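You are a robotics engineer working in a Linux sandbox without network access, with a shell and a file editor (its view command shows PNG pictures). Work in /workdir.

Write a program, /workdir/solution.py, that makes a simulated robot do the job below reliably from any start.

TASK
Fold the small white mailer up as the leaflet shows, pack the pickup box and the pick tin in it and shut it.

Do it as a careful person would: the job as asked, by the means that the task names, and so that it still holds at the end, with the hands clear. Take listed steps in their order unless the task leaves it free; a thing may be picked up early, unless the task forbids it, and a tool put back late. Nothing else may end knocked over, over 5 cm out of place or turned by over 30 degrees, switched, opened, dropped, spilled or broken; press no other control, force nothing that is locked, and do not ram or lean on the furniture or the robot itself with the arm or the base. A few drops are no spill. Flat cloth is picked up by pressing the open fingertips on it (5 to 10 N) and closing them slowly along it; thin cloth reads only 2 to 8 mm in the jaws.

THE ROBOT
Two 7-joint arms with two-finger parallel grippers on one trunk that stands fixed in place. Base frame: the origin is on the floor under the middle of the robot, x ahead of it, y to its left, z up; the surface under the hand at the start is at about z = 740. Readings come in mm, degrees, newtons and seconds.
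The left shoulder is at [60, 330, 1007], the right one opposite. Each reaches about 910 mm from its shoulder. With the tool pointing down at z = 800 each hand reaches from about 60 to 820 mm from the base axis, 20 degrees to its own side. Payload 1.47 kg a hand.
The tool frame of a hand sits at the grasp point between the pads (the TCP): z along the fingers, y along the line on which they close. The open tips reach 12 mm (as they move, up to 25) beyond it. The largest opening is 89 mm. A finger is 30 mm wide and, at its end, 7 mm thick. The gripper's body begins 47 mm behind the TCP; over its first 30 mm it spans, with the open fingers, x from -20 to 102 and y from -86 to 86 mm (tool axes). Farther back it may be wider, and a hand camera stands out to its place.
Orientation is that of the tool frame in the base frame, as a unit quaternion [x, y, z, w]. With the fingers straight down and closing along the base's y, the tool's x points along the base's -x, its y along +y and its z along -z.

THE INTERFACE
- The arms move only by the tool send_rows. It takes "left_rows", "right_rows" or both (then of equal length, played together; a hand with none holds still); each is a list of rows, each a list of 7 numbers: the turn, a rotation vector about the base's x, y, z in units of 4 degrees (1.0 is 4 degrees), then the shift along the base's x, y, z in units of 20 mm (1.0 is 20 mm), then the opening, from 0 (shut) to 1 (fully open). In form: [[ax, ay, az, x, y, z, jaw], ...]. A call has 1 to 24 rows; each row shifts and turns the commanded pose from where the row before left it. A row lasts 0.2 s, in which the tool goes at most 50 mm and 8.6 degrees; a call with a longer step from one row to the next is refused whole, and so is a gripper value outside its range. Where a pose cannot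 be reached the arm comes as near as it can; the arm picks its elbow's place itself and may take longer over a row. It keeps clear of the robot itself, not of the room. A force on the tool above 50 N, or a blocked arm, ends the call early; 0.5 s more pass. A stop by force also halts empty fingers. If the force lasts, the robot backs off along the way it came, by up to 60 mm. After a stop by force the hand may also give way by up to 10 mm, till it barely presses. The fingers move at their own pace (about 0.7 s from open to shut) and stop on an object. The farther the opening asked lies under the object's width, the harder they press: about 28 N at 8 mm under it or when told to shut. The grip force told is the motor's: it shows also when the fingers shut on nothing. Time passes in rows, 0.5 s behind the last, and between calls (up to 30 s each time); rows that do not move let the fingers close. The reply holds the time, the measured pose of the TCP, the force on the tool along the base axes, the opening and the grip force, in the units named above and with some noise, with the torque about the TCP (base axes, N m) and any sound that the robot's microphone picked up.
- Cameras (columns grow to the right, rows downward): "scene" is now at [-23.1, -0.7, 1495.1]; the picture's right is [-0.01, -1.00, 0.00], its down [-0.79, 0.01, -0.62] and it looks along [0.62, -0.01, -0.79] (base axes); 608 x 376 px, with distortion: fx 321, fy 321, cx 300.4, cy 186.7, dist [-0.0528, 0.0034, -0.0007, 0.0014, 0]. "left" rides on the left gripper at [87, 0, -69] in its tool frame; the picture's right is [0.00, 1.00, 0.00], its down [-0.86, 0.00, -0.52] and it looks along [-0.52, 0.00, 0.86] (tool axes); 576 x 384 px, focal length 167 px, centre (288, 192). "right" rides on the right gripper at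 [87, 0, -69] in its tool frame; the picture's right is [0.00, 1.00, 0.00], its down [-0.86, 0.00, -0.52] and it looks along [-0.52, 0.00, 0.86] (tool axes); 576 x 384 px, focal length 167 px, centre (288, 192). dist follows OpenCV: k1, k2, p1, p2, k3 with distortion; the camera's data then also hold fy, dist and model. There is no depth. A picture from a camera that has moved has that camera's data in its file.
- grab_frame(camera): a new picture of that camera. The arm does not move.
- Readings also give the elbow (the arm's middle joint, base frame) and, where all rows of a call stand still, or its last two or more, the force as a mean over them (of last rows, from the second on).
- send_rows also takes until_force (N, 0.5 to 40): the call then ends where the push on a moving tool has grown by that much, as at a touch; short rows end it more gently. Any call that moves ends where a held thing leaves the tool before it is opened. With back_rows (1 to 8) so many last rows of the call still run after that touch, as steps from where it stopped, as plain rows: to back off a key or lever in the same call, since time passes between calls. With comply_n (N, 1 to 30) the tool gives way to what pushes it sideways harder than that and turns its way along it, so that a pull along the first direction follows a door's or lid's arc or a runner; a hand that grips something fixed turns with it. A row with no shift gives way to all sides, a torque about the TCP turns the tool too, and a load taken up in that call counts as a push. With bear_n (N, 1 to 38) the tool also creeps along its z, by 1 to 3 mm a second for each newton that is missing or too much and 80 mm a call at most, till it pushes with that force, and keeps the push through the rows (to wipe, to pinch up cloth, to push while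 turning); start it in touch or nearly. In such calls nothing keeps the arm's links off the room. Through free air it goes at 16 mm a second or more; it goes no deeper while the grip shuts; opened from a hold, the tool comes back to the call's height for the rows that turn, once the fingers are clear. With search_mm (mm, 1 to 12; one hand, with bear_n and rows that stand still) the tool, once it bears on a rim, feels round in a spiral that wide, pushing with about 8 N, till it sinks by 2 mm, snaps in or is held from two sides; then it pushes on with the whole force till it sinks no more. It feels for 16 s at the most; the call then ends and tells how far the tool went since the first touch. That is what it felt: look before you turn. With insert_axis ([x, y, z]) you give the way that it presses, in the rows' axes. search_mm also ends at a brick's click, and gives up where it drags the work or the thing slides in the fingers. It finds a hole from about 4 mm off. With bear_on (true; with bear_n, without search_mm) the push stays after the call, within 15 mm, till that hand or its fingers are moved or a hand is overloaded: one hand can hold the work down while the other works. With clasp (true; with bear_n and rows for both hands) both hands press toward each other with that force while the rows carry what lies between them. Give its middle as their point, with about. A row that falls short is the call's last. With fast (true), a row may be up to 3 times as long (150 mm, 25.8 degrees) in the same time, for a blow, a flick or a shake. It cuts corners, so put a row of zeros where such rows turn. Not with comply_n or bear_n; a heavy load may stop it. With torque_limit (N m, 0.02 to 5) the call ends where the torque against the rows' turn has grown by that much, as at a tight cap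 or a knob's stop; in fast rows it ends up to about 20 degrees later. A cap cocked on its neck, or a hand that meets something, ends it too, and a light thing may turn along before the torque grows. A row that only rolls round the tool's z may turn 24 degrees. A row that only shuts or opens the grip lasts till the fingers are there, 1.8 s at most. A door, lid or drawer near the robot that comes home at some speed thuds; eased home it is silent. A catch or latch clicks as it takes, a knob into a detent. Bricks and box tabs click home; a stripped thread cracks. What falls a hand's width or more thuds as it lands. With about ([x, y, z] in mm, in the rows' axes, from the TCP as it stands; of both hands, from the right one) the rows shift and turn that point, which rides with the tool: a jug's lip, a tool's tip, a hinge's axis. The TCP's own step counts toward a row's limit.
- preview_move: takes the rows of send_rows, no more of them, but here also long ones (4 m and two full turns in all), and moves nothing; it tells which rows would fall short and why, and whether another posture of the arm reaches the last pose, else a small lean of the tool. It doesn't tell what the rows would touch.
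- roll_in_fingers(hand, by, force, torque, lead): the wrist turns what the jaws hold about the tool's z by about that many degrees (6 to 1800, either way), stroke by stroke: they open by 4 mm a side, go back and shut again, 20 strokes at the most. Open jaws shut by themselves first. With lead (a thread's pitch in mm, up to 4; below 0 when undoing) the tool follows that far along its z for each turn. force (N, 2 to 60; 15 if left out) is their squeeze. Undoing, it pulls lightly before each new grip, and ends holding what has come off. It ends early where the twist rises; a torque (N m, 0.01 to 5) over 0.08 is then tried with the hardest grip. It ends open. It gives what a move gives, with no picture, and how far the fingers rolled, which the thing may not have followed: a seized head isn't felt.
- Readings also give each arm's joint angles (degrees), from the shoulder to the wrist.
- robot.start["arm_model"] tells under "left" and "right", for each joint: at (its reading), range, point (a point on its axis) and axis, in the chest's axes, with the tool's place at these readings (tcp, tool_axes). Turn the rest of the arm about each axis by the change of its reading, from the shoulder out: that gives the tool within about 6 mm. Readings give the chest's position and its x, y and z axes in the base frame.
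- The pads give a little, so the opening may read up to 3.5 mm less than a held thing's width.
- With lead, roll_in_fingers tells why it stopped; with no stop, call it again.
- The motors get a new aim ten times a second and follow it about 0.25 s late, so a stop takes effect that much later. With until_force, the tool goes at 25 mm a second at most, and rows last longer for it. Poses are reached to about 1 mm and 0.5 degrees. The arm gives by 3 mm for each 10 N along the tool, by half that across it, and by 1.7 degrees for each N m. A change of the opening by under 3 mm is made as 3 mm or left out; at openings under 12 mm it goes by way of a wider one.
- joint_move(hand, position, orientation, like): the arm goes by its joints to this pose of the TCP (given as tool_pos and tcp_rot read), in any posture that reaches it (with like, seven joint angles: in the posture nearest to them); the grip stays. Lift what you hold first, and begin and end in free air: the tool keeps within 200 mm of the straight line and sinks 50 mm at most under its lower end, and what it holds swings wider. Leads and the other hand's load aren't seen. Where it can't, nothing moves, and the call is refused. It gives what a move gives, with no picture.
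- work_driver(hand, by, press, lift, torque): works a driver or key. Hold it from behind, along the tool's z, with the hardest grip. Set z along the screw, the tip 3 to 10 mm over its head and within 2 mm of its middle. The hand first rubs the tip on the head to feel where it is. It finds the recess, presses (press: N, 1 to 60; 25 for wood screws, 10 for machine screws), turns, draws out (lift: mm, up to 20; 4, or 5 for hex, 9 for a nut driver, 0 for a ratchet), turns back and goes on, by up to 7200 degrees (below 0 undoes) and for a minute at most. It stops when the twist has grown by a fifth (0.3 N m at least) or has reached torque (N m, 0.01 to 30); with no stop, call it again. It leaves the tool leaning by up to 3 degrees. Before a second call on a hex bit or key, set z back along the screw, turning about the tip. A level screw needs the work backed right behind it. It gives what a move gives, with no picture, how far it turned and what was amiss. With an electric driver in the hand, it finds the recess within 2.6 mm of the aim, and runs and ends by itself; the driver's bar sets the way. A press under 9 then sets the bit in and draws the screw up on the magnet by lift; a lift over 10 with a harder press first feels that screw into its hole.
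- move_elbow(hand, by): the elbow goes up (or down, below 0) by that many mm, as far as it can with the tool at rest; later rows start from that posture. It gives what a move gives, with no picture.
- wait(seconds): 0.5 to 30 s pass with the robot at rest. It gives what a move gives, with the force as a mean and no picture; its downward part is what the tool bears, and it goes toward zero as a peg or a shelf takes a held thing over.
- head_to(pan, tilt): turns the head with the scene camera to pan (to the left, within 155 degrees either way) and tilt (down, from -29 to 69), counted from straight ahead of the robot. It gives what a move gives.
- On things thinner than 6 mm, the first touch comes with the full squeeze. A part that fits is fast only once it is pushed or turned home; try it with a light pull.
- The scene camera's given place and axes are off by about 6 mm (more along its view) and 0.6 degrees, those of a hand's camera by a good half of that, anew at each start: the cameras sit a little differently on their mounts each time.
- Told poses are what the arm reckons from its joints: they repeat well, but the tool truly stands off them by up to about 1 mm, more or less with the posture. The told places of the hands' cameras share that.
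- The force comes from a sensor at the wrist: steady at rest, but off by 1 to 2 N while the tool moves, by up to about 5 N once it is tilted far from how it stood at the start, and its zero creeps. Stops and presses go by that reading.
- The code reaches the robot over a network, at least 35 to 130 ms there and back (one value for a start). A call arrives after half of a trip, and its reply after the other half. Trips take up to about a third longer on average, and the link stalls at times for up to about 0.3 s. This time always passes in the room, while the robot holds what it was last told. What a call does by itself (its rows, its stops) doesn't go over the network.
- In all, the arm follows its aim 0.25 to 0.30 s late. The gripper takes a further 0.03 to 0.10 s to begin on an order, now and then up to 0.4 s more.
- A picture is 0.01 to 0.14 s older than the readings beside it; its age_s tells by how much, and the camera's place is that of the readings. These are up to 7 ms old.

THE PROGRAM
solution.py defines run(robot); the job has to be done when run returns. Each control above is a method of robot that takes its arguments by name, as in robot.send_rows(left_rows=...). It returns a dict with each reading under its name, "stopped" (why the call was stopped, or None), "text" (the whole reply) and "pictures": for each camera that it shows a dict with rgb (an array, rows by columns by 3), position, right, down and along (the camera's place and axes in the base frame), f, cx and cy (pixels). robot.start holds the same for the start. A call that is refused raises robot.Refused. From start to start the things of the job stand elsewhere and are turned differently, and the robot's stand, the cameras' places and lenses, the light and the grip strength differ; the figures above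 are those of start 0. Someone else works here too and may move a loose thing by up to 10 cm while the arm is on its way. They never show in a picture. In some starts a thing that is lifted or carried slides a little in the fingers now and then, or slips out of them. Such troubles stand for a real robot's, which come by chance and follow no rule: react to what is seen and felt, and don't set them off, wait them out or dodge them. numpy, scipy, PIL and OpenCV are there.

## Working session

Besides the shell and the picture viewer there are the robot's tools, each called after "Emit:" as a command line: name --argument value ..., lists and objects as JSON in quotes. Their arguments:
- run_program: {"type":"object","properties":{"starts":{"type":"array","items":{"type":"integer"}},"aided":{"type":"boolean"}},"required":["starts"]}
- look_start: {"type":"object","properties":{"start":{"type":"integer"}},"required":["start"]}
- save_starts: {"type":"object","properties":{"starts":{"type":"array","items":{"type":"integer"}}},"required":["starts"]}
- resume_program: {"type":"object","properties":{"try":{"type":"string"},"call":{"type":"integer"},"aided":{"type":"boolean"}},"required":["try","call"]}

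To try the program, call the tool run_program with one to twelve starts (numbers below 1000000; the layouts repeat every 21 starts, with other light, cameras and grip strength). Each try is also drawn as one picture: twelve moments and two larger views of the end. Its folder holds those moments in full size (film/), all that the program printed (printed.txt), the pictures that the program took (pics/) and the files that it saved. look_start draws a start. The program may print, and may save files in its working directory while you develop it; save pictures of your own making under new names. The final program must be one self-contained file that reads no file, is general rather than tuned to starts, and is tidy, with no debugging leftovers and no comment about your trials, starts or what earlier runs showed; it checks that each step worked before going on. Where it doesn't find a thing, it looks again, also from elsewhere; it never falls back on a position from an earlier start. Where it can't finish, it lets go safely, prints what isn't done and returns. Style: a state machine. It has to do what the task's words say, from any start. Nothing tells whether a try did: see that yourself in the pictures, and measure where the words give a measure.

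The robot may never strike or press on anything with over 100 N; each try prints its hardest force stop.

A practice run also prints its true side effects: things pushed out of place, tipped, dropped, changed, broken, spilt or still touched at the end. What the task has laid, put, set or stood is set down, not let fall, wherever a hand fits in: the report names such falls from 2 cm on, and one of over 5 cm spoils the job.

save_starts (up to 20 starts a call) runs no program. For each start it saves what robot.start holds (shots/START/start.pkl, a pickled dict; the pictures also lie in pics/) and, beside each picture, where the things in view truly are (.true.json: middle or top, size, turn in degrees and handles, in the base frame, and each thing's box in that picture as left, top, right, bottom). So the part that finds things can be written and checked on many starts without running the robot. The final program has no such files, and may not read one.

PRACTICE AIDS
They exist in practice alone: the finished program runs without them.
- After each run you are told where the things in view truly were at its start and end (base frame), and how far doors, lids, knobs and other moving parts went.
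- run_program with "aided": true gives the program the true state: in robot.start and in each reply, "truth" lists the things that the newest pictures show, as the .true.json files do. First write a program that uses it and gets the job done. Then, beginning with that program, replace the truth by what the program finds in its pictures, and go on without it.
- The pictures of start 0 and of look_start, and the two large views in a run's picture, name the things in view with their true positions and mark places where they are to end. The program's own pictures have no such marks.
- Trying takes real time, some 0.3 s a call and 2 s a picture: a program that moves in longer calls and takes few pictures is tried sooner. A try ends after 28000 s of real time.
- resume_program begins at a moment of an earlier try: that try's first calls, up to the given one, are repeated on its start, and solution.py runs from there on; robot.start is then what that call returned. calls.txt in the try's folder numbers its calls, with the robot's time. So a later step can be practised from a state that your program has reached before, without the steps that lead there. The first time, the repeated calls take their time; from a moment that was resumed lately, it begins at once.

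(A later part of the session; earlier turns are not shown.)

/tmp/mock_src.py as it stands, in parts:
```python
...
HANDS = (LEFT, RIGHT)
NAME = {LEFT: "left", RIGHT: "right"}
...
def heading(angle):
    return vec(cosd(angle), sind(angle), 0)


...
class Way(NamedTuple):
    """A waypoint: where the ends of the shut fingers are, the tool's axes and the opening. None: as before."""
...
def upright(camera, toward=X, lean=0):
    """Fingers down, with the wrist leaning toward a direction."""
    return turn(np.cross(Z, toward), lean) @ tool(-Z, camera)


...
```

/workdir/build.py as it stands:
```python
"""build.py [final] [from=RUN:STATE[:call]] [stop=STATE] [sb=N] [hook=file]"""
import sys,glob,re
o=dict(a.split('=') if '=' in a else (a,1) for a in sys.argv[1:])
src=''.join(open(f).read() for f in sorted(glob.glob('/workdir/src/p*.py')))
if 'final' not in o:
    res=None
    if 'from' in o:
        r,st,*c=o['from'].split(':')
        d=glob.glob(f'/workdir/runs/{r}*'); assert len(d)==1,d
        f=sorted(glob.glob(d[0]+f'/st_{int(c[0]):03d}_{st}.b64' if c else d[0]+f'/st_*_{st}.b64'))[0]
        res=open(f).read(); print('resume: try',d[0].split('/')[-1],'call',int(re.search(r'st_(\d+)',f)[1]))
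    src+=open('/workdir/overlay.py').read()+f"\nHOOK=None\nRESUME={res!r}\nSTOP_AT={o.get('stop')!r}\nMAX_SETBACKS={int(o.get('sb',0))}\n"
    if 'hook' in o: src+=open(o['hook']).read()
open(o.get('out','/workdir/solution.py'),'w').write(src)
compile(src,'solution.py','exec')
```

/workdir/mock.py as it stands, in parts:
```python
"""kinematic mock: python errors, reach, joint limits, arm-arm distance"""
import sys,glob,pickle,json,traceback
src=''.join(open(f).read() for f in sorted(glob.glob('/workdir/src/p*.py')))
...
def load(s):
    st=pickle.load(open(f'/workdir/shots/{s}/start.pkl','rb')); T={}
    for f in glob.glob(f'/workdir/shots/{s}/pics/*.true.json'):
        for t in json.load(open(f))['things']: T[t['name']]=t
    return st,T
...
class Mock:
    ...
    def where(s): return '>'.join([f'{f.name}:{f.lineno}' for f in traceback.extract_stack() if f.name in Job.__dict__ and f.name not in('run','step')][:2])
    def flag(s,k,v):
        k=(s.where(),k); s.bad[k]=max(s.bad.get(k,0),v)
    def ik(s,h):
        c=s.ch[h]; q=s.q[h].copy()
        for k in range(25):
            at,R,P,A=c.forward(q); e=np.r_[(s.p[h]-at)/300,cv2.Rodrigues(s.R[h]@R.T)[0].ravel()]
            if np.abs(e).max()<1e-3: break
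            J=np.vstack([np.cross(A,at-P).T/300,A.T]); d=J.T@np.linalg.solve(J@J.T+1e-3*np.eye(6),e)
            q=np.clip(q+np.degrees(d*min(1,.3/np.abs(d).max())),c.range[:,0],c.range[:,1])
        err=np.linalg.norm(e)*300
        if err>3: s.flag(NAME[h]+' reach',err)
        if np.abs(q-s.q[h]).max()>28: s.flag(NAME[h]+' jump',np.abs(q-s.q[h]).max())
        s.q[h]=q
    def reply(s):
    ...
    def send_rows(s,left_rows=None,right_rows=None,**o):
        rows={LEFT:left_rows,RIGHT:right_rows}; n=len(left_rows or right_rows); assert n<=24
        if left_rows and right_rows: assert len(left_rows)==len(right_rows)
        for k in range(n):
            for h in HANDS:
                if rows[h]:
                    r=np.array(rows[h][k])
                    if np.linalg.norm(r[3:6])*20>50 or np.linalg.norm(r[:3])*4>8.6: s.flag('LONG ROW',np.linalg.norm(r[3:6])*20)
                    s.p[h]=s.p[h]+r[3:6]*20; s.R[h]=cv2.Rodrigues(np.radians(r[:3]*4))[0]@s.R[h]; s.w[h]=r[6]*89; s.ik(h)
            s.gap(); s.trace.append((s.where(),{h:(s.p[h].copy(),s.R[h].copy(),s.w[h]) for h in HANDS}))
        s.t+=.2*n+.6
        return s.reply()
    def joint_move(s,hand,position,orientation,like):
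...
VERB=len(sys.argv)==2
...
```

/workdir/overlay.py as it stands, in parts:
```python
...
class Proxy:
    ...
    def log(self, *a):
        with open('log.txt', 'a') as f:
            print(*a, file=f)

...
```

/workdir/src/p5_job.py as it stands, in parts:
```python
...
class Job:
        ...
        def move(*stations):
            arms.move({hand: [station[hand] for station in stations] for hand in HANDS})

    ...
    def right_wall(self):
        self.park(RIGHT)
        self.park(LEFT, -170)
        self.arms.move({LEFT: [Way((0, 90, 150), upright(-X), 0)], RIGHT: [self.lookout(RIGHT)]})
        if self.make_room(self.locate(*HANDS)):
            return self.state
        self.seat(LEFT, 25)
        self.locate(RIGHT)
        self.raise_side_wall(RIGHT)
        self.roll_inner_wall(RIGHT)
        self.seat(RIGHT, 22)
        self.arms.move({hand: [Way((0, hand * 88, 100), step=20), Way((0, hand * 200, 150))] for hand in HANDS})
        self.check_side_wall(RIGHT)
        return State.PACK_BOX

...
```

```bash
cd /workdir; python3 - <<'E'
p=open('mock.py').read()
p=p.replace("        if err>3: s.flag(NAME[h]+' reach',err)","        if err>3:\n            s.flag(NAME[h]+' reach',err)\n            if VERB: print('     reach',s.where(),NAME[h],q,'%.0f'%err)")
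p=p.replace("        s.t+=.2*n+.6","        s.t+=.2*n+.6\n        if VERB and os.environ.get('J'): print('  ',s.where(),*[s.q[h] for h in HANDS if rows[h]])").replace("import sys,","import os,sys,")
open('mock.py','w').write(p)
E
python3 - <<'E'
import pickle
st=pickle.load(open('/workdir/shots/16/start.pkl','rb')); print(st['arm_model']['left']['range'])
E
J=1 python3 mock.py 16 | sed -n '/^LEFT_WALL/,/^PACK_TIN/p' | cut -c1-150; cat js.py; python3 js.py 038 2>&1 | tail -40
```

```text
[[-175.0, 175.0], [-116.0, 118.0], [-175.0, 175.0], [-3.0, 181.0], [-175.0, 175.0], [-95.0, 178.0], [-175.0, 175.0]]
LEFT_WALL t 187
   left_wall:1240>look_from_both_sides:1173 [-98.  36. 128. 127. -28.  79. 132.]
   joint_move left left_wall:1240>look_from_both_sides:1173 [  3. -20.  11. 129.   4.  71. 103.]
   left_wall:1240>look_from_both_sides:1173 [ -9. -21.  -2. 131.  20.  74.  73.]
   left_wall:1240>look_from_both_sides:1173 [ -9. -23.   9. 131.   4.  71.  89.]
   left_wall:1240>look_from_both_sides:1174 [  8.   3.  21. 122.  -1.  54. 120.] [ -4.  -4.  22. 130.   2.  53. 107.]
   left_wall:1241>steady:949 [ -0.  -0.  23. 135.  29.  41.  91.]
   left_wall:1241>steady:950 [  3.  19.  24. 134.  28.  23.  90.]
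   left_wall:1241>steady:950 [  2.  21.  25. 135.  30.  19.  88.]
   left_wall:1241>steady:950 [  2.  21.  26. 137.  31.  17.  86.]
   left_wall:1241>steady:950 [  1.  22.  28. 139.  33.  14.  85.]
   left_wall:1243>raise_side_wall:1205 [  4.  -2.  14. 132.   1.  50. -58.]
   left_wall:1243>raise_side_wall:1205 [  5.  14.  13. 137.  -7.  30. -66.]
   left_wall:1243>raise_side_wall:1206 [  7.  17.  13. 136.  -8.  29. -64.]
   left_wall:1243>raise_side_wall:1207 [  6.  13.  14. 135.  -6.  32. -65.]
   left_wall:1243>raise_side_wall:1208 [ 11.  16.  27. 117. -10.  48. -47.]
   left_wall:1243>raise_side_wall:1210 [  -1.   20.   40.  116.  -17.   50. -131.]
   left_wall:1243>raise_side_wall:1211 [  -1.   20.   39.  118.  -17.   48. -132.]
   left_wall:1249 [ 13.  13.  13. 131.  -5.  36. 119.]
   left_wall:1251 [ 13.  12.  13. 132.  -5.  37. 119.]
   left_wall:1253>roll_inner_wall:1216 [   8.   28.   29.  119.  -22.   38. -128.]
   left_wall:1253>roll_inner_wall:1219 [   6.   27.   29.  120.  -22.   37. -129.]
   left_wall:1253>roll_inner_wall:1220 [   6.   27.   29.  120.  -22.   37. -129.]
   left_wall:1253>roll_inner_wall:1222 [   3.   18.   35.  118.  -14.   48. -135.]
   left_wall:1254 [  8.  -1.  11. 131.   0.  50. 109.]
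   left_wall:1255>check_side_wall:1234 [  -0.   11.   37.  115.   -8.   56. -140.]
RIGHT_WALL t 240
   right_wall:1259>park:903 [  1. -23.   1. 131.   0.  71.  92.]
   right_wall:1259>park:904 [  1. -23.   1. 131.   0.  71.  92.]
   right_wall:1260>park:903 [ -11.  -22.   24.  129.    9.   72. -172.]
   right_wall:1260>park:904 [ -13.  -22.   25.  129.   10.   72. -162.]
   right_wall:1261 [  -5.   12.   42.  115.   -9.   56. -138.] [  7.  -4.  11. 130.   1.  53. 108.]
   right_wall:1264>seat:1230 [ -13.   11.   45.  127.    8.   38. -155.]
   right_wall:1264>seat:1231 [ -11.   16.   43.  129.    4.   32. -153.]
   right_wall:1264>seat:1231 [ -10.   18.   42.  131.    3.   28. -153.]
   right_wall:1264>seat:1231 [ -11.   18.   42.  134.    3.   26. -153.]
   right_wall:1264>seat:1231 [ -11.   18.   42.  136.    3.   23. -153.]
   right_wall:1266>raise_side_wall:1205 [  9.  -5.  -3. 135.  -0.  50. -70.]
   right_wall:1266>raise_side_wall:1205 [ 10.  11.  -3. 141.   1.  28. -84.]
   right_wall:1266>raise_side_wall:1206 [ 11.  13.  -2. 140.   1.  27. -82.]
   right_wall:1266>raise_side_wall:1207 [ 12.   9.  -2. 140.   1.  30. -81.]
   right_wall:1266>raise_side_wall:1208 [ 13.   7.  15. 128.  -3.  45. -61.]
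   right_wall:1266>raise_side_wall:1210 [   7.    8.   21.  127.   -4.   45. -149.]
   right_wall:1266>raise_side_wall:1211 [   6.    9.   21.  129.   -5.   43. -150.]
     reach right_wall:1267>roll_inner_wall:1216 right [ -21.   14.   43.  137.   21.   28. -175.] 12
   right_wall:1267>roll_inner_wall:1216 [   2.   20.   24.  130.  -15.   32. -142.]
   right_wall:1267>roll_inner_wall:1219 [   1.   19.   24.  131.  -15.   32. -143.]
   right_wall:1267>roll_inner_wall:1220 [   1.   19.   24.  131.  -15.   32. -143.]
   right_wall:1267>roll_inner_wall:1222 [  -2.    8.   29.  129.   -5.   44. -149.]
   right_wall:1268>seat:1230 [  -9.    2.   30.  134.   20.   41. -174.]
   right_wall:1268>seat:1231 [  -8.    7.   29.  136.   19.   34. -175.]
   right_wall:1268>seat:1231 [  -9.    8.   30.  138.   19.   31. -175.]
   right_wall:1268>seat:1231 [ -13.    9.   34.  140.   19.   28. -175.]
   right_wall:1268>seat:1231 [ -16.    9.   38.  142.   19.   26. -175.]
     reach right_wall:1269 right [ -20.   -0.   36.  135.   22.   43. -175.] 23
     reach right_wall:1269 right [ -15.   -3.   27.  135.   23.   46. -175.] 43
     reach right_wall:1269 right [  -5.   -5.   13.  135.   21.   50. -175.] 56
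     reach right_wall:1269 left [ -22.   -5.   38.  132.   23.   50. -175.] 19
     reach right_wall:1269 right [  10.   -7.   -6.  135.   18.   52. -175.] 62
   right_wall:1269 [ -22.   -5.   38.  132.   23.   50. -175.] [  10.   -7.   -6.  135.   18.   52. -175.]
     reach right_wall:1270>check_side_wall:1234 right [  15.   -6.   -3.  133.   12.   51. -175.] 4
   right_wall:1270>check_side_wall:1234 [  20.    1.    5.  125.   -0.   54. -155.]
PACK_BOX t 292
   pack_box:1298>pack:1278 [  11.  -23.   -7.  131.   -3.   71. -175.]
   joint_move right pack_box:1298>pack:1278 [ -2. -23.   4. 131.   1.  71.  91.]
     reach pack_box:1298>pack:1278 left [ -18.   -5.   34.  132.   23.   50. -175.] 17
     reach pack_box:1298>pack:1278 left [  -8.  -10.   22.  133.   22.   54. -175.] 24
     reach pack_box:1298>pack:1278 left [   4.  -14.    8.  134.   19.   59. -175.] 19
     reach pack_box:1298>pack:1278 left [  13.  -18.   -3.  134.   16.   63. -175.] 10
     reach pack_box:1298>pack:1278 left [  17.  -23.   -9.  133.   12.   68. -175.] 4
   pack_box:1298>pack:1278 [  17.  -23.   -9.  133.   12.   68. -175.]
   joint_move left pack_box:1298>pack:1278 [  3. -20.  11. 129.   4.  71. -85.]
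   pack_box:1298>pack:1278 [ -1.   9.   8. 123.  -2.  48. -91.]
   pack_box:1298>pack:1278 [ -1.  18.   7. 126.  -4.  37. -89.]
   pack_box:1298>pack:1278 [ -0.  22.   6. 126.  -4.  32. -89.]
   pack_box:1298>pack:1278 [ -0.  21.   7. 126.  -4.  33. -89.]
   pack_box:1298>pack:1279 [ -1.  10.   8. 123.  -2.  47. -90.]
   pack_box:1298>pack:1281 [  18.   23.   26.  107.  -13.   53. -130.]
   pack_box:1298>pack:1284 [  18.   25.   26.  108.  -14.   50. -129.]
   pack_box:1298>pack:1285 [  20.   33.   23.  110.  -18.   41. -126.]
   pack_box:1298>pack:1285 [  19.   29.   24.  109.  -16.   46. -128.]
   pack_box:1299 [  21.   33.   23.  108.  -18.   42. -126.]
   pack_box:1301>packed:1290 [  18.   27.   26.   97.  -13.   60. -131.]
   pack_box:1301>packed:1295 [   3.    3.   26.  123.   -2.   54. -150.]
PACK_TIN t 330
import pickle,sys,glob,numpy as np
np.set_printoptions(precision=0,suppress=True,linewidth=200)
for n in sys.argv[2:]:
    d=sorted(glob.glob(f'runs/{n}*'))[0]; f=open(d+'/rec.pkl','rb'); R=[]
    while True:
        try: R.append(pickle.load(f))
        except EOFError: break
    for p,_,r in R[::int(sys.argv[1])]:
        print(n,'%.0f'%r['time_s'],*[h[0]+' '+' '.join('%4.0f'%x for x in r[h+'_joint angles'])+' el '+' '.join('%4.0f'%x for x in r[h+'_elbow']) for h in('left','right')])
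```

```bash
cd /workdir; python3 - <<'E'
p=open('src/p5_job.py').read()
p=p.replace('''        self.arms.move({hand: [Way((0, hand * 88, 100), step=20), Way((0, hand * 200, 150))] for hand in HANDS})
''','''        self.arms.move({hand: [Way((0, hand * 88, 100), step=20), Way((0, hand * 130, 150), upright(heading(hand * -160)))]
                        for hand in HANDS})
''')
open('src/p5_job.py','w').write(p)
E
python3 mock.py 0 9 | cut -c1-150; python3 build.py
```

```text
The mailer is folded, packed and shut.
start 0 edge 392 turned [502  15 -65] square [500. -15.   0.] t 443 calls 203 pics 46
      front_wall:1147>crease:937 arms close (10-gap) 3
      front_wall:1147>crease:940 arms close (10-gap) 9
      front_wall:1147>crease:942 left jump 35
      ears:1184 right jump 29
      ears:1187 right jump 38
      right_wall:1260>park:903 left reach 10
      pack_box:1299>pack:1279 right reach 12
      shut_lid:1367 left reach 599
      shut_lid:1367 arms close (10-gap) 28
      shut_lid:1370 left reach 555
      shut_lid:1370 arms close (10-gap) 27
      shut_lid:1371 left reach 211
      shut_lid:1371 arms close (10-gap) 29
      shut_lid:1378 left reach 679
      shut_lid:1378 arms close (10-gap) 16
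      shut_lid:1380 left reach 666
      shut_lid:1381 left reach 550
      shut_lid:1381 arms close (10-gap) 31
      shut_lid:1385>park:903 left reach 642
   moved pickup box in TURN_BLANK to [ 607.  292. -111.]
The mailer is folded, packed and shut.
start 9 edge 424 turned [534  30 -65] square [500.   0.   0.] t 478 calls 217 pics 50
      front_wall:1147>crease:937 arms close (10-gap) 5
      front_wall:1147>crease:940 arms close (10-gap) 11
      front_wall:1147>crease:942 arms close (10-gap) 0
      right_wall:1260>park:903 left reach 12
      shut_lid:1367 left reach 608
      shut_lid:1367 arms close (10-gap) 33
      shut_lid:1370 left reach 564
      shut_lid:1370 arms close (10-gap) 34
      shut_lid:1371 left reach 245
      shut_lid:1371 arms close (10-gap) 31
      shut_lid:1378 left reach 693
      shut_lid:1378 arms close (10-gap) 29
      shut_lid:1380 left reach 679
      shut_lid:1381 left reach 556
      shut_lid:1381 arms close (10-gap) 39
      shut_lid:1385>park:903 left reach 643
```

Emit:
run_program --starts '[16,0,9]' --aided true

```text
start 16: the program ran to its end; ended at 96 s after 58 calls; force stops 1, the hardest at 50 N; side effects: none; picture: runs/046_start16/film.png
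truly, at the start (base frame, mm): small white mailer middle [471.0, -55.0, 741.0], turned -97.0 degrees; pickup box middle [539.0, 278.0, 749.0], turned -98.0 degrees; small white mailer inside top [475.0, -56.0, 743.0], turned -97.0 degrees; pick tin middle [532.0, -305.0, 748.0], turned 9.0 degrees; small white mailer left inner wall middle [494.0, 127.0, 741.0], turned to 0.0 degrees (shut 90.0, open 0.0); small white mailer left wall top middle [490.0, 95.0, 741.0], turned to 0.0 degrees (shut 90.0, open 0.0); small white mailer left front ear middle [403.0, 63.0, 741.0], turned to -0.0 degrees (shut 90.0, open 0.0); small white mailer left outer wall middle [486.0, 62.0, 741.0], turned to -0.0 degrees (shut 90.0, open 0.0); small white mailer right inner wall middle [449.0, -237.0, 741.0], turned to 0.0 degrees (shut 90.0, open 0.0); small white mailer right wall top middle [453.0, -205.0, 741.0], turned to 0.0 degrees (shut 90.0, open 0.0); small white mailer right outer wall middle [457.0, -172.0, 741.0], turned to -0.0 degrees (shut 90.0, open 0.0); small white mailer right front ear middle [376.0, -153.0, 741.0], turned to -0.0 degrees (shut 90.0, open 0.0); small white mailer left back ear middle [566.0, 43.0, 741.0], turned to 0.0 degrees (shut 90.0, open 0.0); small white mailer right back ear middle [539.0, -173.0, 741.0], turned to 0.0 degrees (shut 90.0, open 0.0); small white mailer front wall middle [389.0, -45.0, 741.0], turned to 0.0 degrees (shut 90.0, open 0.0); small white mailer left lid wing middle [648.0, 22.0, 741.0], turned to 0.0 degrees (shut 90.0, open 0.0)
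truly, at the end (base frame, mm): small white mailer middle [444.0, 22.0, 741.0], turned -156.0 degrees; pickup box middle [539.0, 278.0, 749.0], turned -98.0 degrees; small white mailer inside top [446.0, 18.0, 743.0], turned -156.0 degrees; pick tin middle [532.0, -305.0, 748.0], turned 9.0 degrees; small white mailer lid middle [486.0, -73.0, 840.0], turned to -14.2 degrees (shut 90.0, open 0.0); small white mailer back wall middle [470.0, -37.0, 769.0], turned to 70.0 degrees (shut 90.0, open 0.0); small white mailer left lid wing middle [576.0, -32.0, 841.0], turned to 1.1 degrees (shut 90.0, open 0.0); small white mailer front wall middle [410.0, 98.0, 742.0], turned to 0.2 degrees (shut 90.0, open 0.0); small white mailer left back ear middle [571.0, 3.0, 766.0], turned to -13.9 degrees (shut 90.0, open 0.0); small white mailer left front ear middle [509.0, 141.0, 742.0], turned to 0.5 degrees (shut 90.0, open 0.0); small white mailer tuck flap middle [504.0, -113.0, 905.0], turned to -0.4 degrees (shut 90.0, open 0.0); small white mailer left outer wall middle [552.0, 70.0, 742.0], turned to 0.0 degrees (shut 90.0, open 0.0); small white mailer right lid wing middle [397.0, -113.0, 841.0], turned to 0.7 degrees (shut 90.0, open 0.0); small white mailer right back ear middle [374.0, -85.0, 766.0], turned to -13.9 degrees (shut 90.0, open 0.0); small white mailer left wall top middle [582.0, 84.0, 742.0], turned to -0.0 degrees (shut 90.0, open 0.0); small white mailer right outer wall middle [336.0, -27.0, 742.0], turned to 0.5 degrees (shut 90.0, open 0.0)
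truly, parts that move: small white mailer left inner wall turns from 90 (shut) to 0 (open) degrees: 0 at the start, 0 to 0 on the way, -0 at the end; small white mailer left wall top turns from 90 (shut) to 0 (open) degrees: 0 at the start, 0 to 0 on the way, -0 at the end; small white mailer left front ear turns from 90 (shut) to 0 (open) degrees: -0 at the start, -0 to 0.5 on the way, 0.5 at the end; small white mailer left outer wall turns from 90 (shut) to 0 (open) degrees: -0 at the start, -0 to 0.7 on the way, 0 at the end; small white mailer right inner wall turns from 90 (shut) to 0 (open) degrees: 0 at the start, 0 to 0 on the way, 0 at the end; small white mailer right wall top turns from 90 (shut) to 0 (open) degrees: 0 at the start, 0 to 0.1 on the way, 0 at the end; small white mailer right outer wall turns from 90 (shut) to 0 (open) degrees: -0 at the start, -0 to 0.8 on the way, 0.5 at the end; small white mailer right front ear turns from 90 (shut) to 0 (open) degrees: -0 at the start, -0 to 0.5 on the way, 0.5 at the end
call 56 FRONT_WALL: a hand was blocked
stop before FRONT_WALL call 58 t 96.1 L=-14 B=71 lw=1 lbe=-14 rbe=-14
end t 96.1 calls 58 L=-14 T=-0 B=71 lw=1 F=0 ro=1 lbe=-14 rbe=-14

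start 0: the program ran to its end; ended at 63 s after 40 calls; force stops 1, the hardest at 50 N; side effects: none; picture: runs/046_start0/film.png
truly, at the start (base frame, mm): small white mailer middle [568.0, -66.0, 741.0], turned -94.0 degrees; pickup box middle [579.0, 262.0, 749.0], turned -73.0 degrees; small white mailer inside top [572.0, -66.0, 743.0], turned -94.0 degrees; pick tin middle [594.0, -343.0, 748.0], turned -3.0 degrees; small white mailer right inner wall middle [555.0, -248.0, 741.0], turned to 0.0 degrees (shut 90.0, open 0.0); small white mailer right wall top middle [557.0, -216.0, 741.0], turned to 0.0 degrees (shut 90.0, open 0.0); small white mailer right outer wall middle [560.0, -183.0, 741.0], turned to -0.0 degrees (shut 90.0, open 0.0); small white mailer right front ear middle [478.0, -168.0, 741.0], turned to -0.0 degrees (shut 90.0, open 0.0); small white mailer right back ear middle [642.0, -180.0, 741.0], turned to 0.0 degrees (shut 90.0, open 0.0); small white mailer front wall middle [485.0, -59.0, 741.0], turned to 0.0 degrees (shut 90.0, open 0.0); small white mailer right lid wing middle [726.0, -176.0, 741.0], turned to 0.0 degrees (shut 90.0, open 0.0); small white mailer back wall middle [652.0, -72.0, 741.0], turned to -0.0 degrees (shut 90.0, open 0.0); small white mailer lid middle [733.0, -78.0, 741.0], turned to -0.0 degrees (shut 90.0, open 0.0); lamp jewel middle [448.0, -230.0, 585.0], turned -90.0 degrees; small white mailer left front ear middle [494.0, 49.0, 741.0], turned to -0.0 degrees (shut 90.0, open 0.0); amplifier chassis middle [520.0, 455.0, 624.0], turned -90.0 degrees
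truly, at the end (base frame, mm): small white mailer middle [489.0, 19.0, 741.0], turned -154.0 degrees; pickup box middle [579.0, 262.0, 749.0], turned -73.0 degrees; small white mailer inside top [490.0, 16.0, 743.0], turned -154.0 degrees; pick tin middle [594.0, -343.0, 748.0], turned -3.0 degrees; small white mailer front wall middle [453.0, 94.0, 742.0], turned to 1.3 degrees (shut 90.0, open 0.0); small white mailer tuck flap middle [566.0, -142.0, 884.0], turned to -0.3 degrees (shut 90.0, open 0.0); small white mailer right front ear middle [355.0, 47.0, 742.0], turned to 0.3 degrees (shut 90.0, open 0.0); small white mailer left front ear middle [551.0, 140.0, 742.0], turned to 0.3 degrees (shut 90.0, open 0.0); small white mailer right outer wall middle [382.0, -31.0, 742.0], turned to 0.5 degrees (shut 90.0, open 0.0); small white mailer left outer wall middle [595.0, 70.0, 742.0], turned to 0.4 degrees (shut 90.0, open 0.0); small white mailer back wall middle [521.0, -49.0, 762.0], turned to 43.0 degrees (shut 90.0, open 0.0); small white mailer lid middle [545.0, -98.0, 823.0], turned to 8.2 degrees (shut 90.0, open 0.0); small white mailer right wall top middle [353.0, -46.0, 742.0], turned to 0.1 degrees (shut 90.0, open 0.0); small white mailer left wall top middle [625.0, 84.0, 742.0], turned to 0.0 degrees (shut 90.0, open 0.0); small white mailer right back ear middle [423.0, -95.0, 761.0], turned to 0.6 degrees (shut 90.0, open 0.0); small white mailer left back ear middle [619.0, -1.0, 761.0], turned to 0.2 degrees (shut 90.0, open 0.0)
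truly, parts that move: small white mailer right inner wall turns from 90 (shut) to 0 (open) degrees: 0 at the start, 0 to 0 on the way, 0 at the end; small white mailer right wall top turns from 90 (shut) to 0 (open) degrees: 0 at the start, 0 to 0.1 on the way, 0.1 at the end; small white mailer right outer wall turns from 90 (shut) to 0 (open) degrees: -0 at the start, -0 to 0.8 on the way, 0.5 at the end; small white mailer right front ear turns from 90 (shut) to 0 (open) degrees: -0 at the start, -0 to 0.3 on the way, 0.3 at the end; small white mailer right back ear turns from 90 (shut) to 0 (open) degrees: 0 at the start, 0 to 0.6 on the way, 0.6 at the end; small white mailer front wall turns from 90 (shut) to 0 (open) degrees: 0 at the start, 0 to 2.9 on the way, 1.3 at the end; small white mailer right lid wing turns from 90 (shut) to 0 (open) degrees: 0 at the start, 0 to 1.2 on the way, 1.1 at the end; small white mailer back wall turns from 90 (shut) to 0 (open) degrees: -0 at the start, -0 to 53.1 on the way, 43 at the end
call 38 LIFT_LID: a hand was blocked
stop before LIFT_LID call 40 t 62.7 L=8 B=43 rw=1 F=1
end t 62.7 calls 40 L=8 T=-0 B=43 rw=1 F=1 ro=1

start 9: the program ran to its end; ended at 95 s after 55 calls; force stops 0; side effects: none; picture: runs/046_start9/film.png
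truly, at the start (base frame, mm): small white mailer middle [599.0, -135.0, 741.0], turned -90.0 degrees; pickup box middle [603.0, 231.0, 749.0], turned -111.0 degrees; small white mailer inside top [603.0, -135.0, 743.0], turned -90.0 degrees; pick tin middle [622.0, -406.0, 748.0], turned 3.0 degrees; small white mailer right front ear middle [517.0, -244.0, 741.0], turned to -0.0 degrees (shut 90.0, open 0.0); small white mailer right wall top middle [599.0, -286.0, 741.0], turned to 0.0 degrees (shut 90.0, open 0.0); small white mailer right outer wall middle [599.0, -253.0, 741.0], turned to -0.0 degrees (shut 90.0, open 0.0); small white mailer right inner wall middle [599.0, -318.0, 741.0], turned to 0.0 degrees (shut 90.0, open 0.0); small white mailer front wall middle [516.0, -135.0, 741.0], turned to 0.0 degrees (shut 90.0, open 0.0); small white mailer left front ear middle [517.0, -26.0, 741.0], turned to -0.0 degrees (shut 90.0, open 0.0); small white mailer left inner wall middle [599.0, 48.0, 741.0], turned to 0.0 degrees (shut 90.0, open 0.0); small white mailer left wall top middle [599.0, 16.0, 741.0], turned to 0.0 degrees (shut 90.0, open 0.0); small white mailer left outer wall middle [599.0, -17.0, 741.0], turned to -0.0 degrees (shut 90.0, open 0.0); small white mailer right back ear middle [681.0, -243.0, 741.0], turned to 0.0 degrees (shut 90.0, open 0.0); small white mailer left back ear middle [681.0, -26.0, 741.0], turned to 0.0 degrees (shut 90.0, open 0.0); small white mailer back wall middle [683.0, -135.0, 741.0], turned to -0.0 degrees (shut 90.0, open 0.0)
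truly, at the end (base frame, mm): small white mailer middle [541.0, -30.0, 742.0], turned -154.0 degrees; pickup box middle [617.0, 245.0, 749.0], turned -112.0 degrees; small white mailer inside top [543.0, -34.0, 743.0], turned -154.0 degrees; pick tin middle [622.0, -406.0, 748.0], turned 3.0 degrees; small white mailer front wall middle [505.0, 45.0, 742.0], turned to 0.4 degrees (shut 90.0, open 0.0); small white mailer right front ear middle [408.0, -3.0, 742.0], turned to 0.0 degrees (shut 90.0, open 0.0); small white mailer left front ear middle [604.0, 91.0, 742.0], turned to 0.2 degrees (shut 90.0, open 0.0); small white mailer right outer wall middle [435.0, -81.0, 742.0], turned to 0.0 degrees (shut 90.0, open 0.0); small white mailer left outer wall middle [648.0, 21.0, 742.0], turned to 0.0 degrees (shut 90.0, open 0.0); small white mailer right wall top middle [405.0, -95.0, 742.0], turned to 0.1 degrees (shut 90.0, open 0.0); small white mailer back wall middle [577.0, -105.0, 742.0], turned to 0.0 degrees (shut 90.0, open 0.0); small white mailer left wall top middle [677.0, 35.0, 742.0], turned to 0.0 degrees (shut 90.0, open 0.0); small white mailer tuck flap middle [647.0, -250.0, 742.0], turned to 0.0 degrees (shut 90.0, open 0.0); small white mailer lid middle [613.0, -179.0, 742.0], turned to -0.0 degrees (shut 90.0, open 0.0); small white mailer right inner wall middle [376.0, -109.0, 742.0], turned to 0.0 degrees (shut 90.0, open 0.0); small white mailer right back ear middle [479.0, -151.0, 742.0], turned to 0.4 degrees (shut 90.0, open 0.0)
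truly, parts that move: small white mailer right front ear turns from 90 (shut) to 0 (open) degrees: -0 at the start, -0 to -0 on the way, 0 at the end; small white mailer right wall top turns from 90 (shut) to 0 (open) degrees: 0 at the start, 0 to 0.1 on the way, 0.1 at the end; small white mailer right outer wall turns from 90 (shut) to 0 (open) degrees: -0 at the start, -0 to -0 on the way, 0 at the end; small white mailer right inner wall turns from 90 (shut) to 0 (open) degrees: 0 at the start, 0 to 0 on the way, 0 at the end; small white mailer front wall turns from 90 (shut) to 0 (open) degrees: 0 at the start, 0 to 0.4 on the way, 0.4 at the end; small white mailer left front ear turns from 90 (shut) to 0 (open) degrees: -0 at the start, -0 to 0.3 on the way, 0.2 at the end; small white mailer left inner wall turns from 90 (shut) to 0 (open) degrees: 0 at the start, 0 to 0 on the way, 0 at the end; small white mailer left wall top turns from 90 (shut) to 0 (open) degrees: 0 at the start, 0 to 0 on the way, 0 at the end
call 53 LIFT_LID: the flap is not in the jaws
stop before LIFT_LID call 55 t 94.8 
end t 94.8 calls 55 T=0
```

```bash
cd /workdir; cut -c1-230 runs/046_start16/log.txt
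```

```text
===== SURVEY after call 0 
1 5.1 step:842>survey:962 joint_move |l 339.8,499.8,250.1 F-0.2,-0.2,0.1 w88.9 # 
2 9.9 step:842>survey:962 joint_move |r 340.1,-499.9,249.9 F-0.3,-0.1,0.3 w88.9 # 
3 11.1 step:842>survey:963 head_to # 
4 11.1 survey:965>view:862 scene # 
   fit ['scene'] 34 477.1,-69.3,-6.5 share 0.77
5 15.0 step:842>survey:974  |L -0.0,139.3,169.6 F-0.2,0.0,0.0 w0.0 |R -0.3,-140.2,170.2 F0.2,0.0,0.2 w0.0 # 
6 15.0 survey:975>view:862 left # 
7 15.0 survey:975>view:862 right # 
8 18.8 step:842>survey:974  |L 0.1,139.5,169.8 F-0.1,0.1,0.3 w0.0 |R -0.4,-140.0,169.7 F0.4,0.2,0.0 w0.0 # 
9 18.8 survey:975>view:862 left # 
10 18.8 survey:975>view:862 right # 
   fit ['scene', 'left', 'right', 'left', 'right'] 34 470.3,-56.2,-6.8 share 0.89
   fit ['scene'] 5 540.1,275.6,-108.2 share 0.56
   fit ['scene'] 25 531.0,-300.8,31.7 share 0.82
===== TURN_BLANK after call 10 
11 18.8 locate:867>view:862 left # 
12 18.8 locate:867>view:862 right # 
   fit ['left', 'right'] 34 470.0,-56.3,-6.9 share 0.78
   locate: err -0.8,-1.4,0.1 before -0.6,-1.3,0.2 
   fit ['left', 'right'] 5 535.0,274.5,-98.5 share 0.82
   fit ['left', 'right'] 25 534.0,-303.5,60.5 share 0.26
13 21.7 step:842>turn_blank:1072  |L -81.5,149.3,69.9 F0.2,0.1,-0.1 w0.0 |R 81.1,-150.2,69.5 F0.1,-0.1,0.4 w0.0 # 
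14 21.7 locate:867>view:862 left # 
15 21.7 locate:867>view:862 right # 
   fit ['left', 'right'] 34 469.7,-58.0,-6.7 share 0.73
   locate: err -0.9,-3.2,0.3 before -0.8,-1.4,0.1 
16 23.5 step:842>turn_blank:1077  |L -71.9,141.1,0.3 F-5.9,5.1,8.9 w0.0 |R 73.0,-141.4,0.6 F4.2,-3.9,5.1 w0.0 # M@472,-58,741,-7,0
17 26.9 step:842>turn_blank:1079  |L 47.5,218.4,0.3 F-1.3,2.9,5.0 w0.0 |R -116.1,-51.0,0.3 F0.3,-6.9,9.6 w0.0 # M@445,29,742,-65,0
18 28.6 step:842>turn_blank:1081  |L -80.8,149.3,149.5 F-0.1,-0.7,0.1 w0.0 |R 80.6,-150.7,149.0 F-0.6,0.2,0.3 w0.0 # 
19 28.6 locate:867>view:862 left # 
20 28.6 locate:867>view:862 right # 
   fit ['left', 'right'] 34 444.0,29.1,-64.5 share 0.78
   locate: err -0.6,-0.9,0.5 before -0.9,0.4,0.0 
===== LIFT_LID after call 20 
21 32.1 step:842>lift_lid:1099  |L -60.3,59.6,149.9 F0.2,-0.3,-0.1 w0.0 |R 200.9,-40.6,150.0 F-0.4,0.2,0.3 w0.0 # 
22 32.1 locate:867>view:862 left # 
23 32.1 locate:867>view:862 right # 
   fit ['left', 'right'] 34 443.7,28.7,-64.4 share 0.76
   locate: err -0.2,-1.3,0.6 before -0.6,-0.9,0.5 
   fit ['left', 'right'] 5 535.5,275.6,-98.6 share 0.86
   fit ['left', 'right'] 25 530.6,-305.1,-24.3 share 0.47
24 34.6 lift_lid:1102>hold_for_back_wall:1093  |L -40.1,0.5,109.0 F-1.6,-0.7,-0.8 w0.0 # 
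25 36.0 lift_lid:1102>hold_for_back_wall:1094  |L -20.3,0.4,14.2 F-1.5,-0.7,-0.6 w0.0 # 
26 37.3 lift_lid:1102>hold_for_back_wall:1094  |L -22.2,-0.7,4.1 F1.7,2.3,12.6 w0.0 # M@445,29,741,-65,0
27 38.3 lift_lid:1102>hold_for_back_wall:1094  |L -22.3,-0.8,4.2 F4.3,4.5,18.4 w0.0 # 
28 38.3 locate:867>view:862 right # 
   fit ['right'] 34 443.4,25.9,-64.4 share 0.94
   locate: err 2.2,-2.7,0.6 before -0.2,-1.3,0.6 
29 39.8 step:842>lift_lid:1104  |l -24.9,0.6,4.2 F3.5,3.9,19.1 w0.0 |R 296.3,-0.6,60.4 F0.2,0.2,0.7 w0.0 # M@445,30,741,-65,0
30 40.9 lift_lid:1105>prise:921  |l -25.1,0.6,4.2 F3.5,3.9,19.1 w0.0 |R 285.7,-0.5,5.9 F-0.2,0.1,0.2 w0.0 # 
31 42.9 lift_lid:1105>prise:923  |l -25.4,0.4,4.1 F2.9,3.4,19.5 w0.0 |R 274.0,0.4,0.6 F6.9,-1.1,5.8 w0.0 # M@444,30,741,-65,0
32 47.8 lift_lid:1105>prise:927  |l -26.8,-0.3,4.2 F0.6,2.0,20.9 w0.0 |R 233.6,-0.4,114.0 F-0.0,0.2,-0.1 w0.0 # M@443,31,741,-65,0 L=2
33 49.0 lift_lid:1105>prise:930  |l -26.8,-0.3,4.2 F-0.3,1.7,21.7 w0.0 |R 291.3,-0.7,68.7 F-0.4,0.3,-0.1 w0.0 # 
34 53.1 step:842>lift_lid:1110  |l -27.4,-0.4,4.2 F-0.6,1.4,21.9 w0.0 |R 177.9,-1.1,116.3 F1.5,0.2,0.0 w70.5 # T=4 L=20 B=19 lw=1
35 54.5 step:842>lift_lid:1113  |l -27.4,-0.5,4.2 F-0.8,1.4,21.9 w0.0 |R 177.8,-0.9,116.7 F0.8,1.0,0.2 w2.9 # T=6 B=28
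36 58.8 step:842>lift_lid:1117  |l -27.3,-0.8,5.5 F-3.2,1.3,27.4 w0.0 |R 136.4,-1.2,161.4 F-4.8,-0.3,-8.7 w3.1 # M@443,31,745,-65,4 T=-0 F=4 L=5 B=53 ro=1
37 61.8 step:842>lift_lid:1119  |l -27.5,-1.4,4.0 F-2.8,0.4,25.9 w0.0 |R 261.2,-0.9,149.7 F-0.1,0.6,0.4 w0.0 # M@442,31,741,-65,0 F=1 B=43 L=7
===== BACK_WALL after call 37 L=7 B=43 lw=1 F=1
38 63.4 step:842>back_wall:1127  |l -27.5,-1.4,4.0 F-1.0,1.4,23.8 w0.0 |R 155.9,-0.4,33.5 F-0.1,0.3,0.3 w0.0 # 
39 67.3 back_wall:1128>crease:937  |l -27.6,-1.4,4.1 F-1.3,1.7,22.6 w0.0 |R 20.2,1.3,31.0 F10.4,-6.3,16.1 w0.0 # B=138 L=-17 lbe=-5 rbe=-5 ro=0
40 68.3 back_wall:1128>crease:940  |l -27.7,-1.3,4.1 F-1.7,1.8,22.7 w0.0 |R 17.2,1.8,27.6 F10.5,-8.2,23.0 w0.0 # B=143 L=-28 lbe=-17 rbe=-17
41 69.3 back_wall:1128>crease:940  |l -27.6,-1.4,4.1 F-1.6,2.1,22.5 w0.0 |R 15.0,1.8,24.5 F11.0,-11.0,28.8 w0.0 # B=148 L=-38 lbe=-30 rbe=-30
42 71.6 back_wall:1128>crease:942  |l -27.7,-1.4,4.0 F-1.9,1.1,24.5 w0.0 |R 119.9,-0.6,40.4 F-0.1,0.3,-0.1 w0.0 # L=-14 B=74 rbe=-14 lbe=-14
43 74.6 step:842>back_wall:1130  |L -135.0,0.8,69.9 F0.3,-0.0,-0.4 w0.0 |R 221.0,-1.1,270.0 F0.2,0.7,-0.2 w0.0 # M@441,32,741,-65,0
===== FRONT_WALL after call 43 L=-14 B=74 lw=1 F=1 lbe=-14 rbe=-14
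44 76.7 front_wall:1136>park:903  |L 0.4,270.6,250.6 F-0.4,-0.3,0.2 w0.0 # 
45 77.5 front_wall:1136>park:904  |L 0.5,270.3,250.1 F-0.4,-0.4,0.0 w0.0 # 
46 80.0 step:842>front_wall:1137  |L -135.9,29.8,149.9 F0.0,-0.2,-0.1 w0.0 |R 150.2,-20.3,270.5 F0.3,0.3,0.1 w0.0 # 
47 80.0 locate:867>view:862 left # 
48 80.0 locate:867>view:862 right # 
   fit ['left', 'right'] 34 437.4,32.1,-64.7 share 0.84
   locate: err -1.6,-3.2,0.3 before 6.6,-0.4,0.6 
   fit ['left', 'right'] 25 531.3,-305.7,-18.0 share 0.48
49 83.2 step:842>front_wall:1141  |R 15.4,27.0,99.9 F0.2,0.5,0.2 w0.0 # 
50 84.4 step:842>front_wall:1142  |R 20.5,27.4,10.8 F0.4,0.6,-0.3 w0.0 # 
51 85.8 step:842>front_wall:1142  |R 20.7,26.4,3.4 F-0.4,5.9,23.2 w0.0 # 
52 85.8 locate:867>view:862 left # 
   fit ['left'] 34 437.3,32.6,-64.8 share 0.92
   locate: err -2.1,-3.1,0.2 before -1.6,-3.2,0.3 
53 87.5 front_wall:1144>prise:921  |L -128.4,29.2,6.1 F0.0,-0.1,0.5 w0.0 |r 21.2,26.2,3.5 F-0.3,7.6,22.0 w0.0 # 
54 89.6 front_wall:1144>prise:923  |L -116.2,29.2,0.5 F-9.4,0.5,0.4 w0.0 |r 22.3,25.6,3.4 F0.7,5.5,23.0 w0.0 # M@440,31,741,-65,0 B=72
55 90.4 front_wall:1144>prise:924  |L -114.5,29.1,1.5 F-11.1,0.4,-0.5 w0.0 |r 23.1,25.0,3.3 F1.9,3.6,24.4 w0.0 # M@440,30,741,-65,0 F=2 B=72
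56 91.5 front_wall:1144>prise:924  |L -113.1,29.7,0.8 F0.2,-0.1,0.0 w0.0 # M@441,27,741,-66,0 F=1 B=71 ro=1 >> stopped in row 1 (right hand): the force on the tool passed its limit at 50 N (the readings are from after the stop)
!!!!! SETBACK a hand was blocked
57 93.9 let_go:913  |L -111.8,29.7,91.1 F0.1,-0.4,0.1 w12.0 # M@444,22,741,-66,0 F=0
58 96.1 let_go:913  |R 23.8,23.3,93.1 F0.4,0.3,-0.1 w12.0 # 
===== FRONT_WALL after call 58 L=-14 B=71 lw=1 lbe=-14 rbe=-14
```

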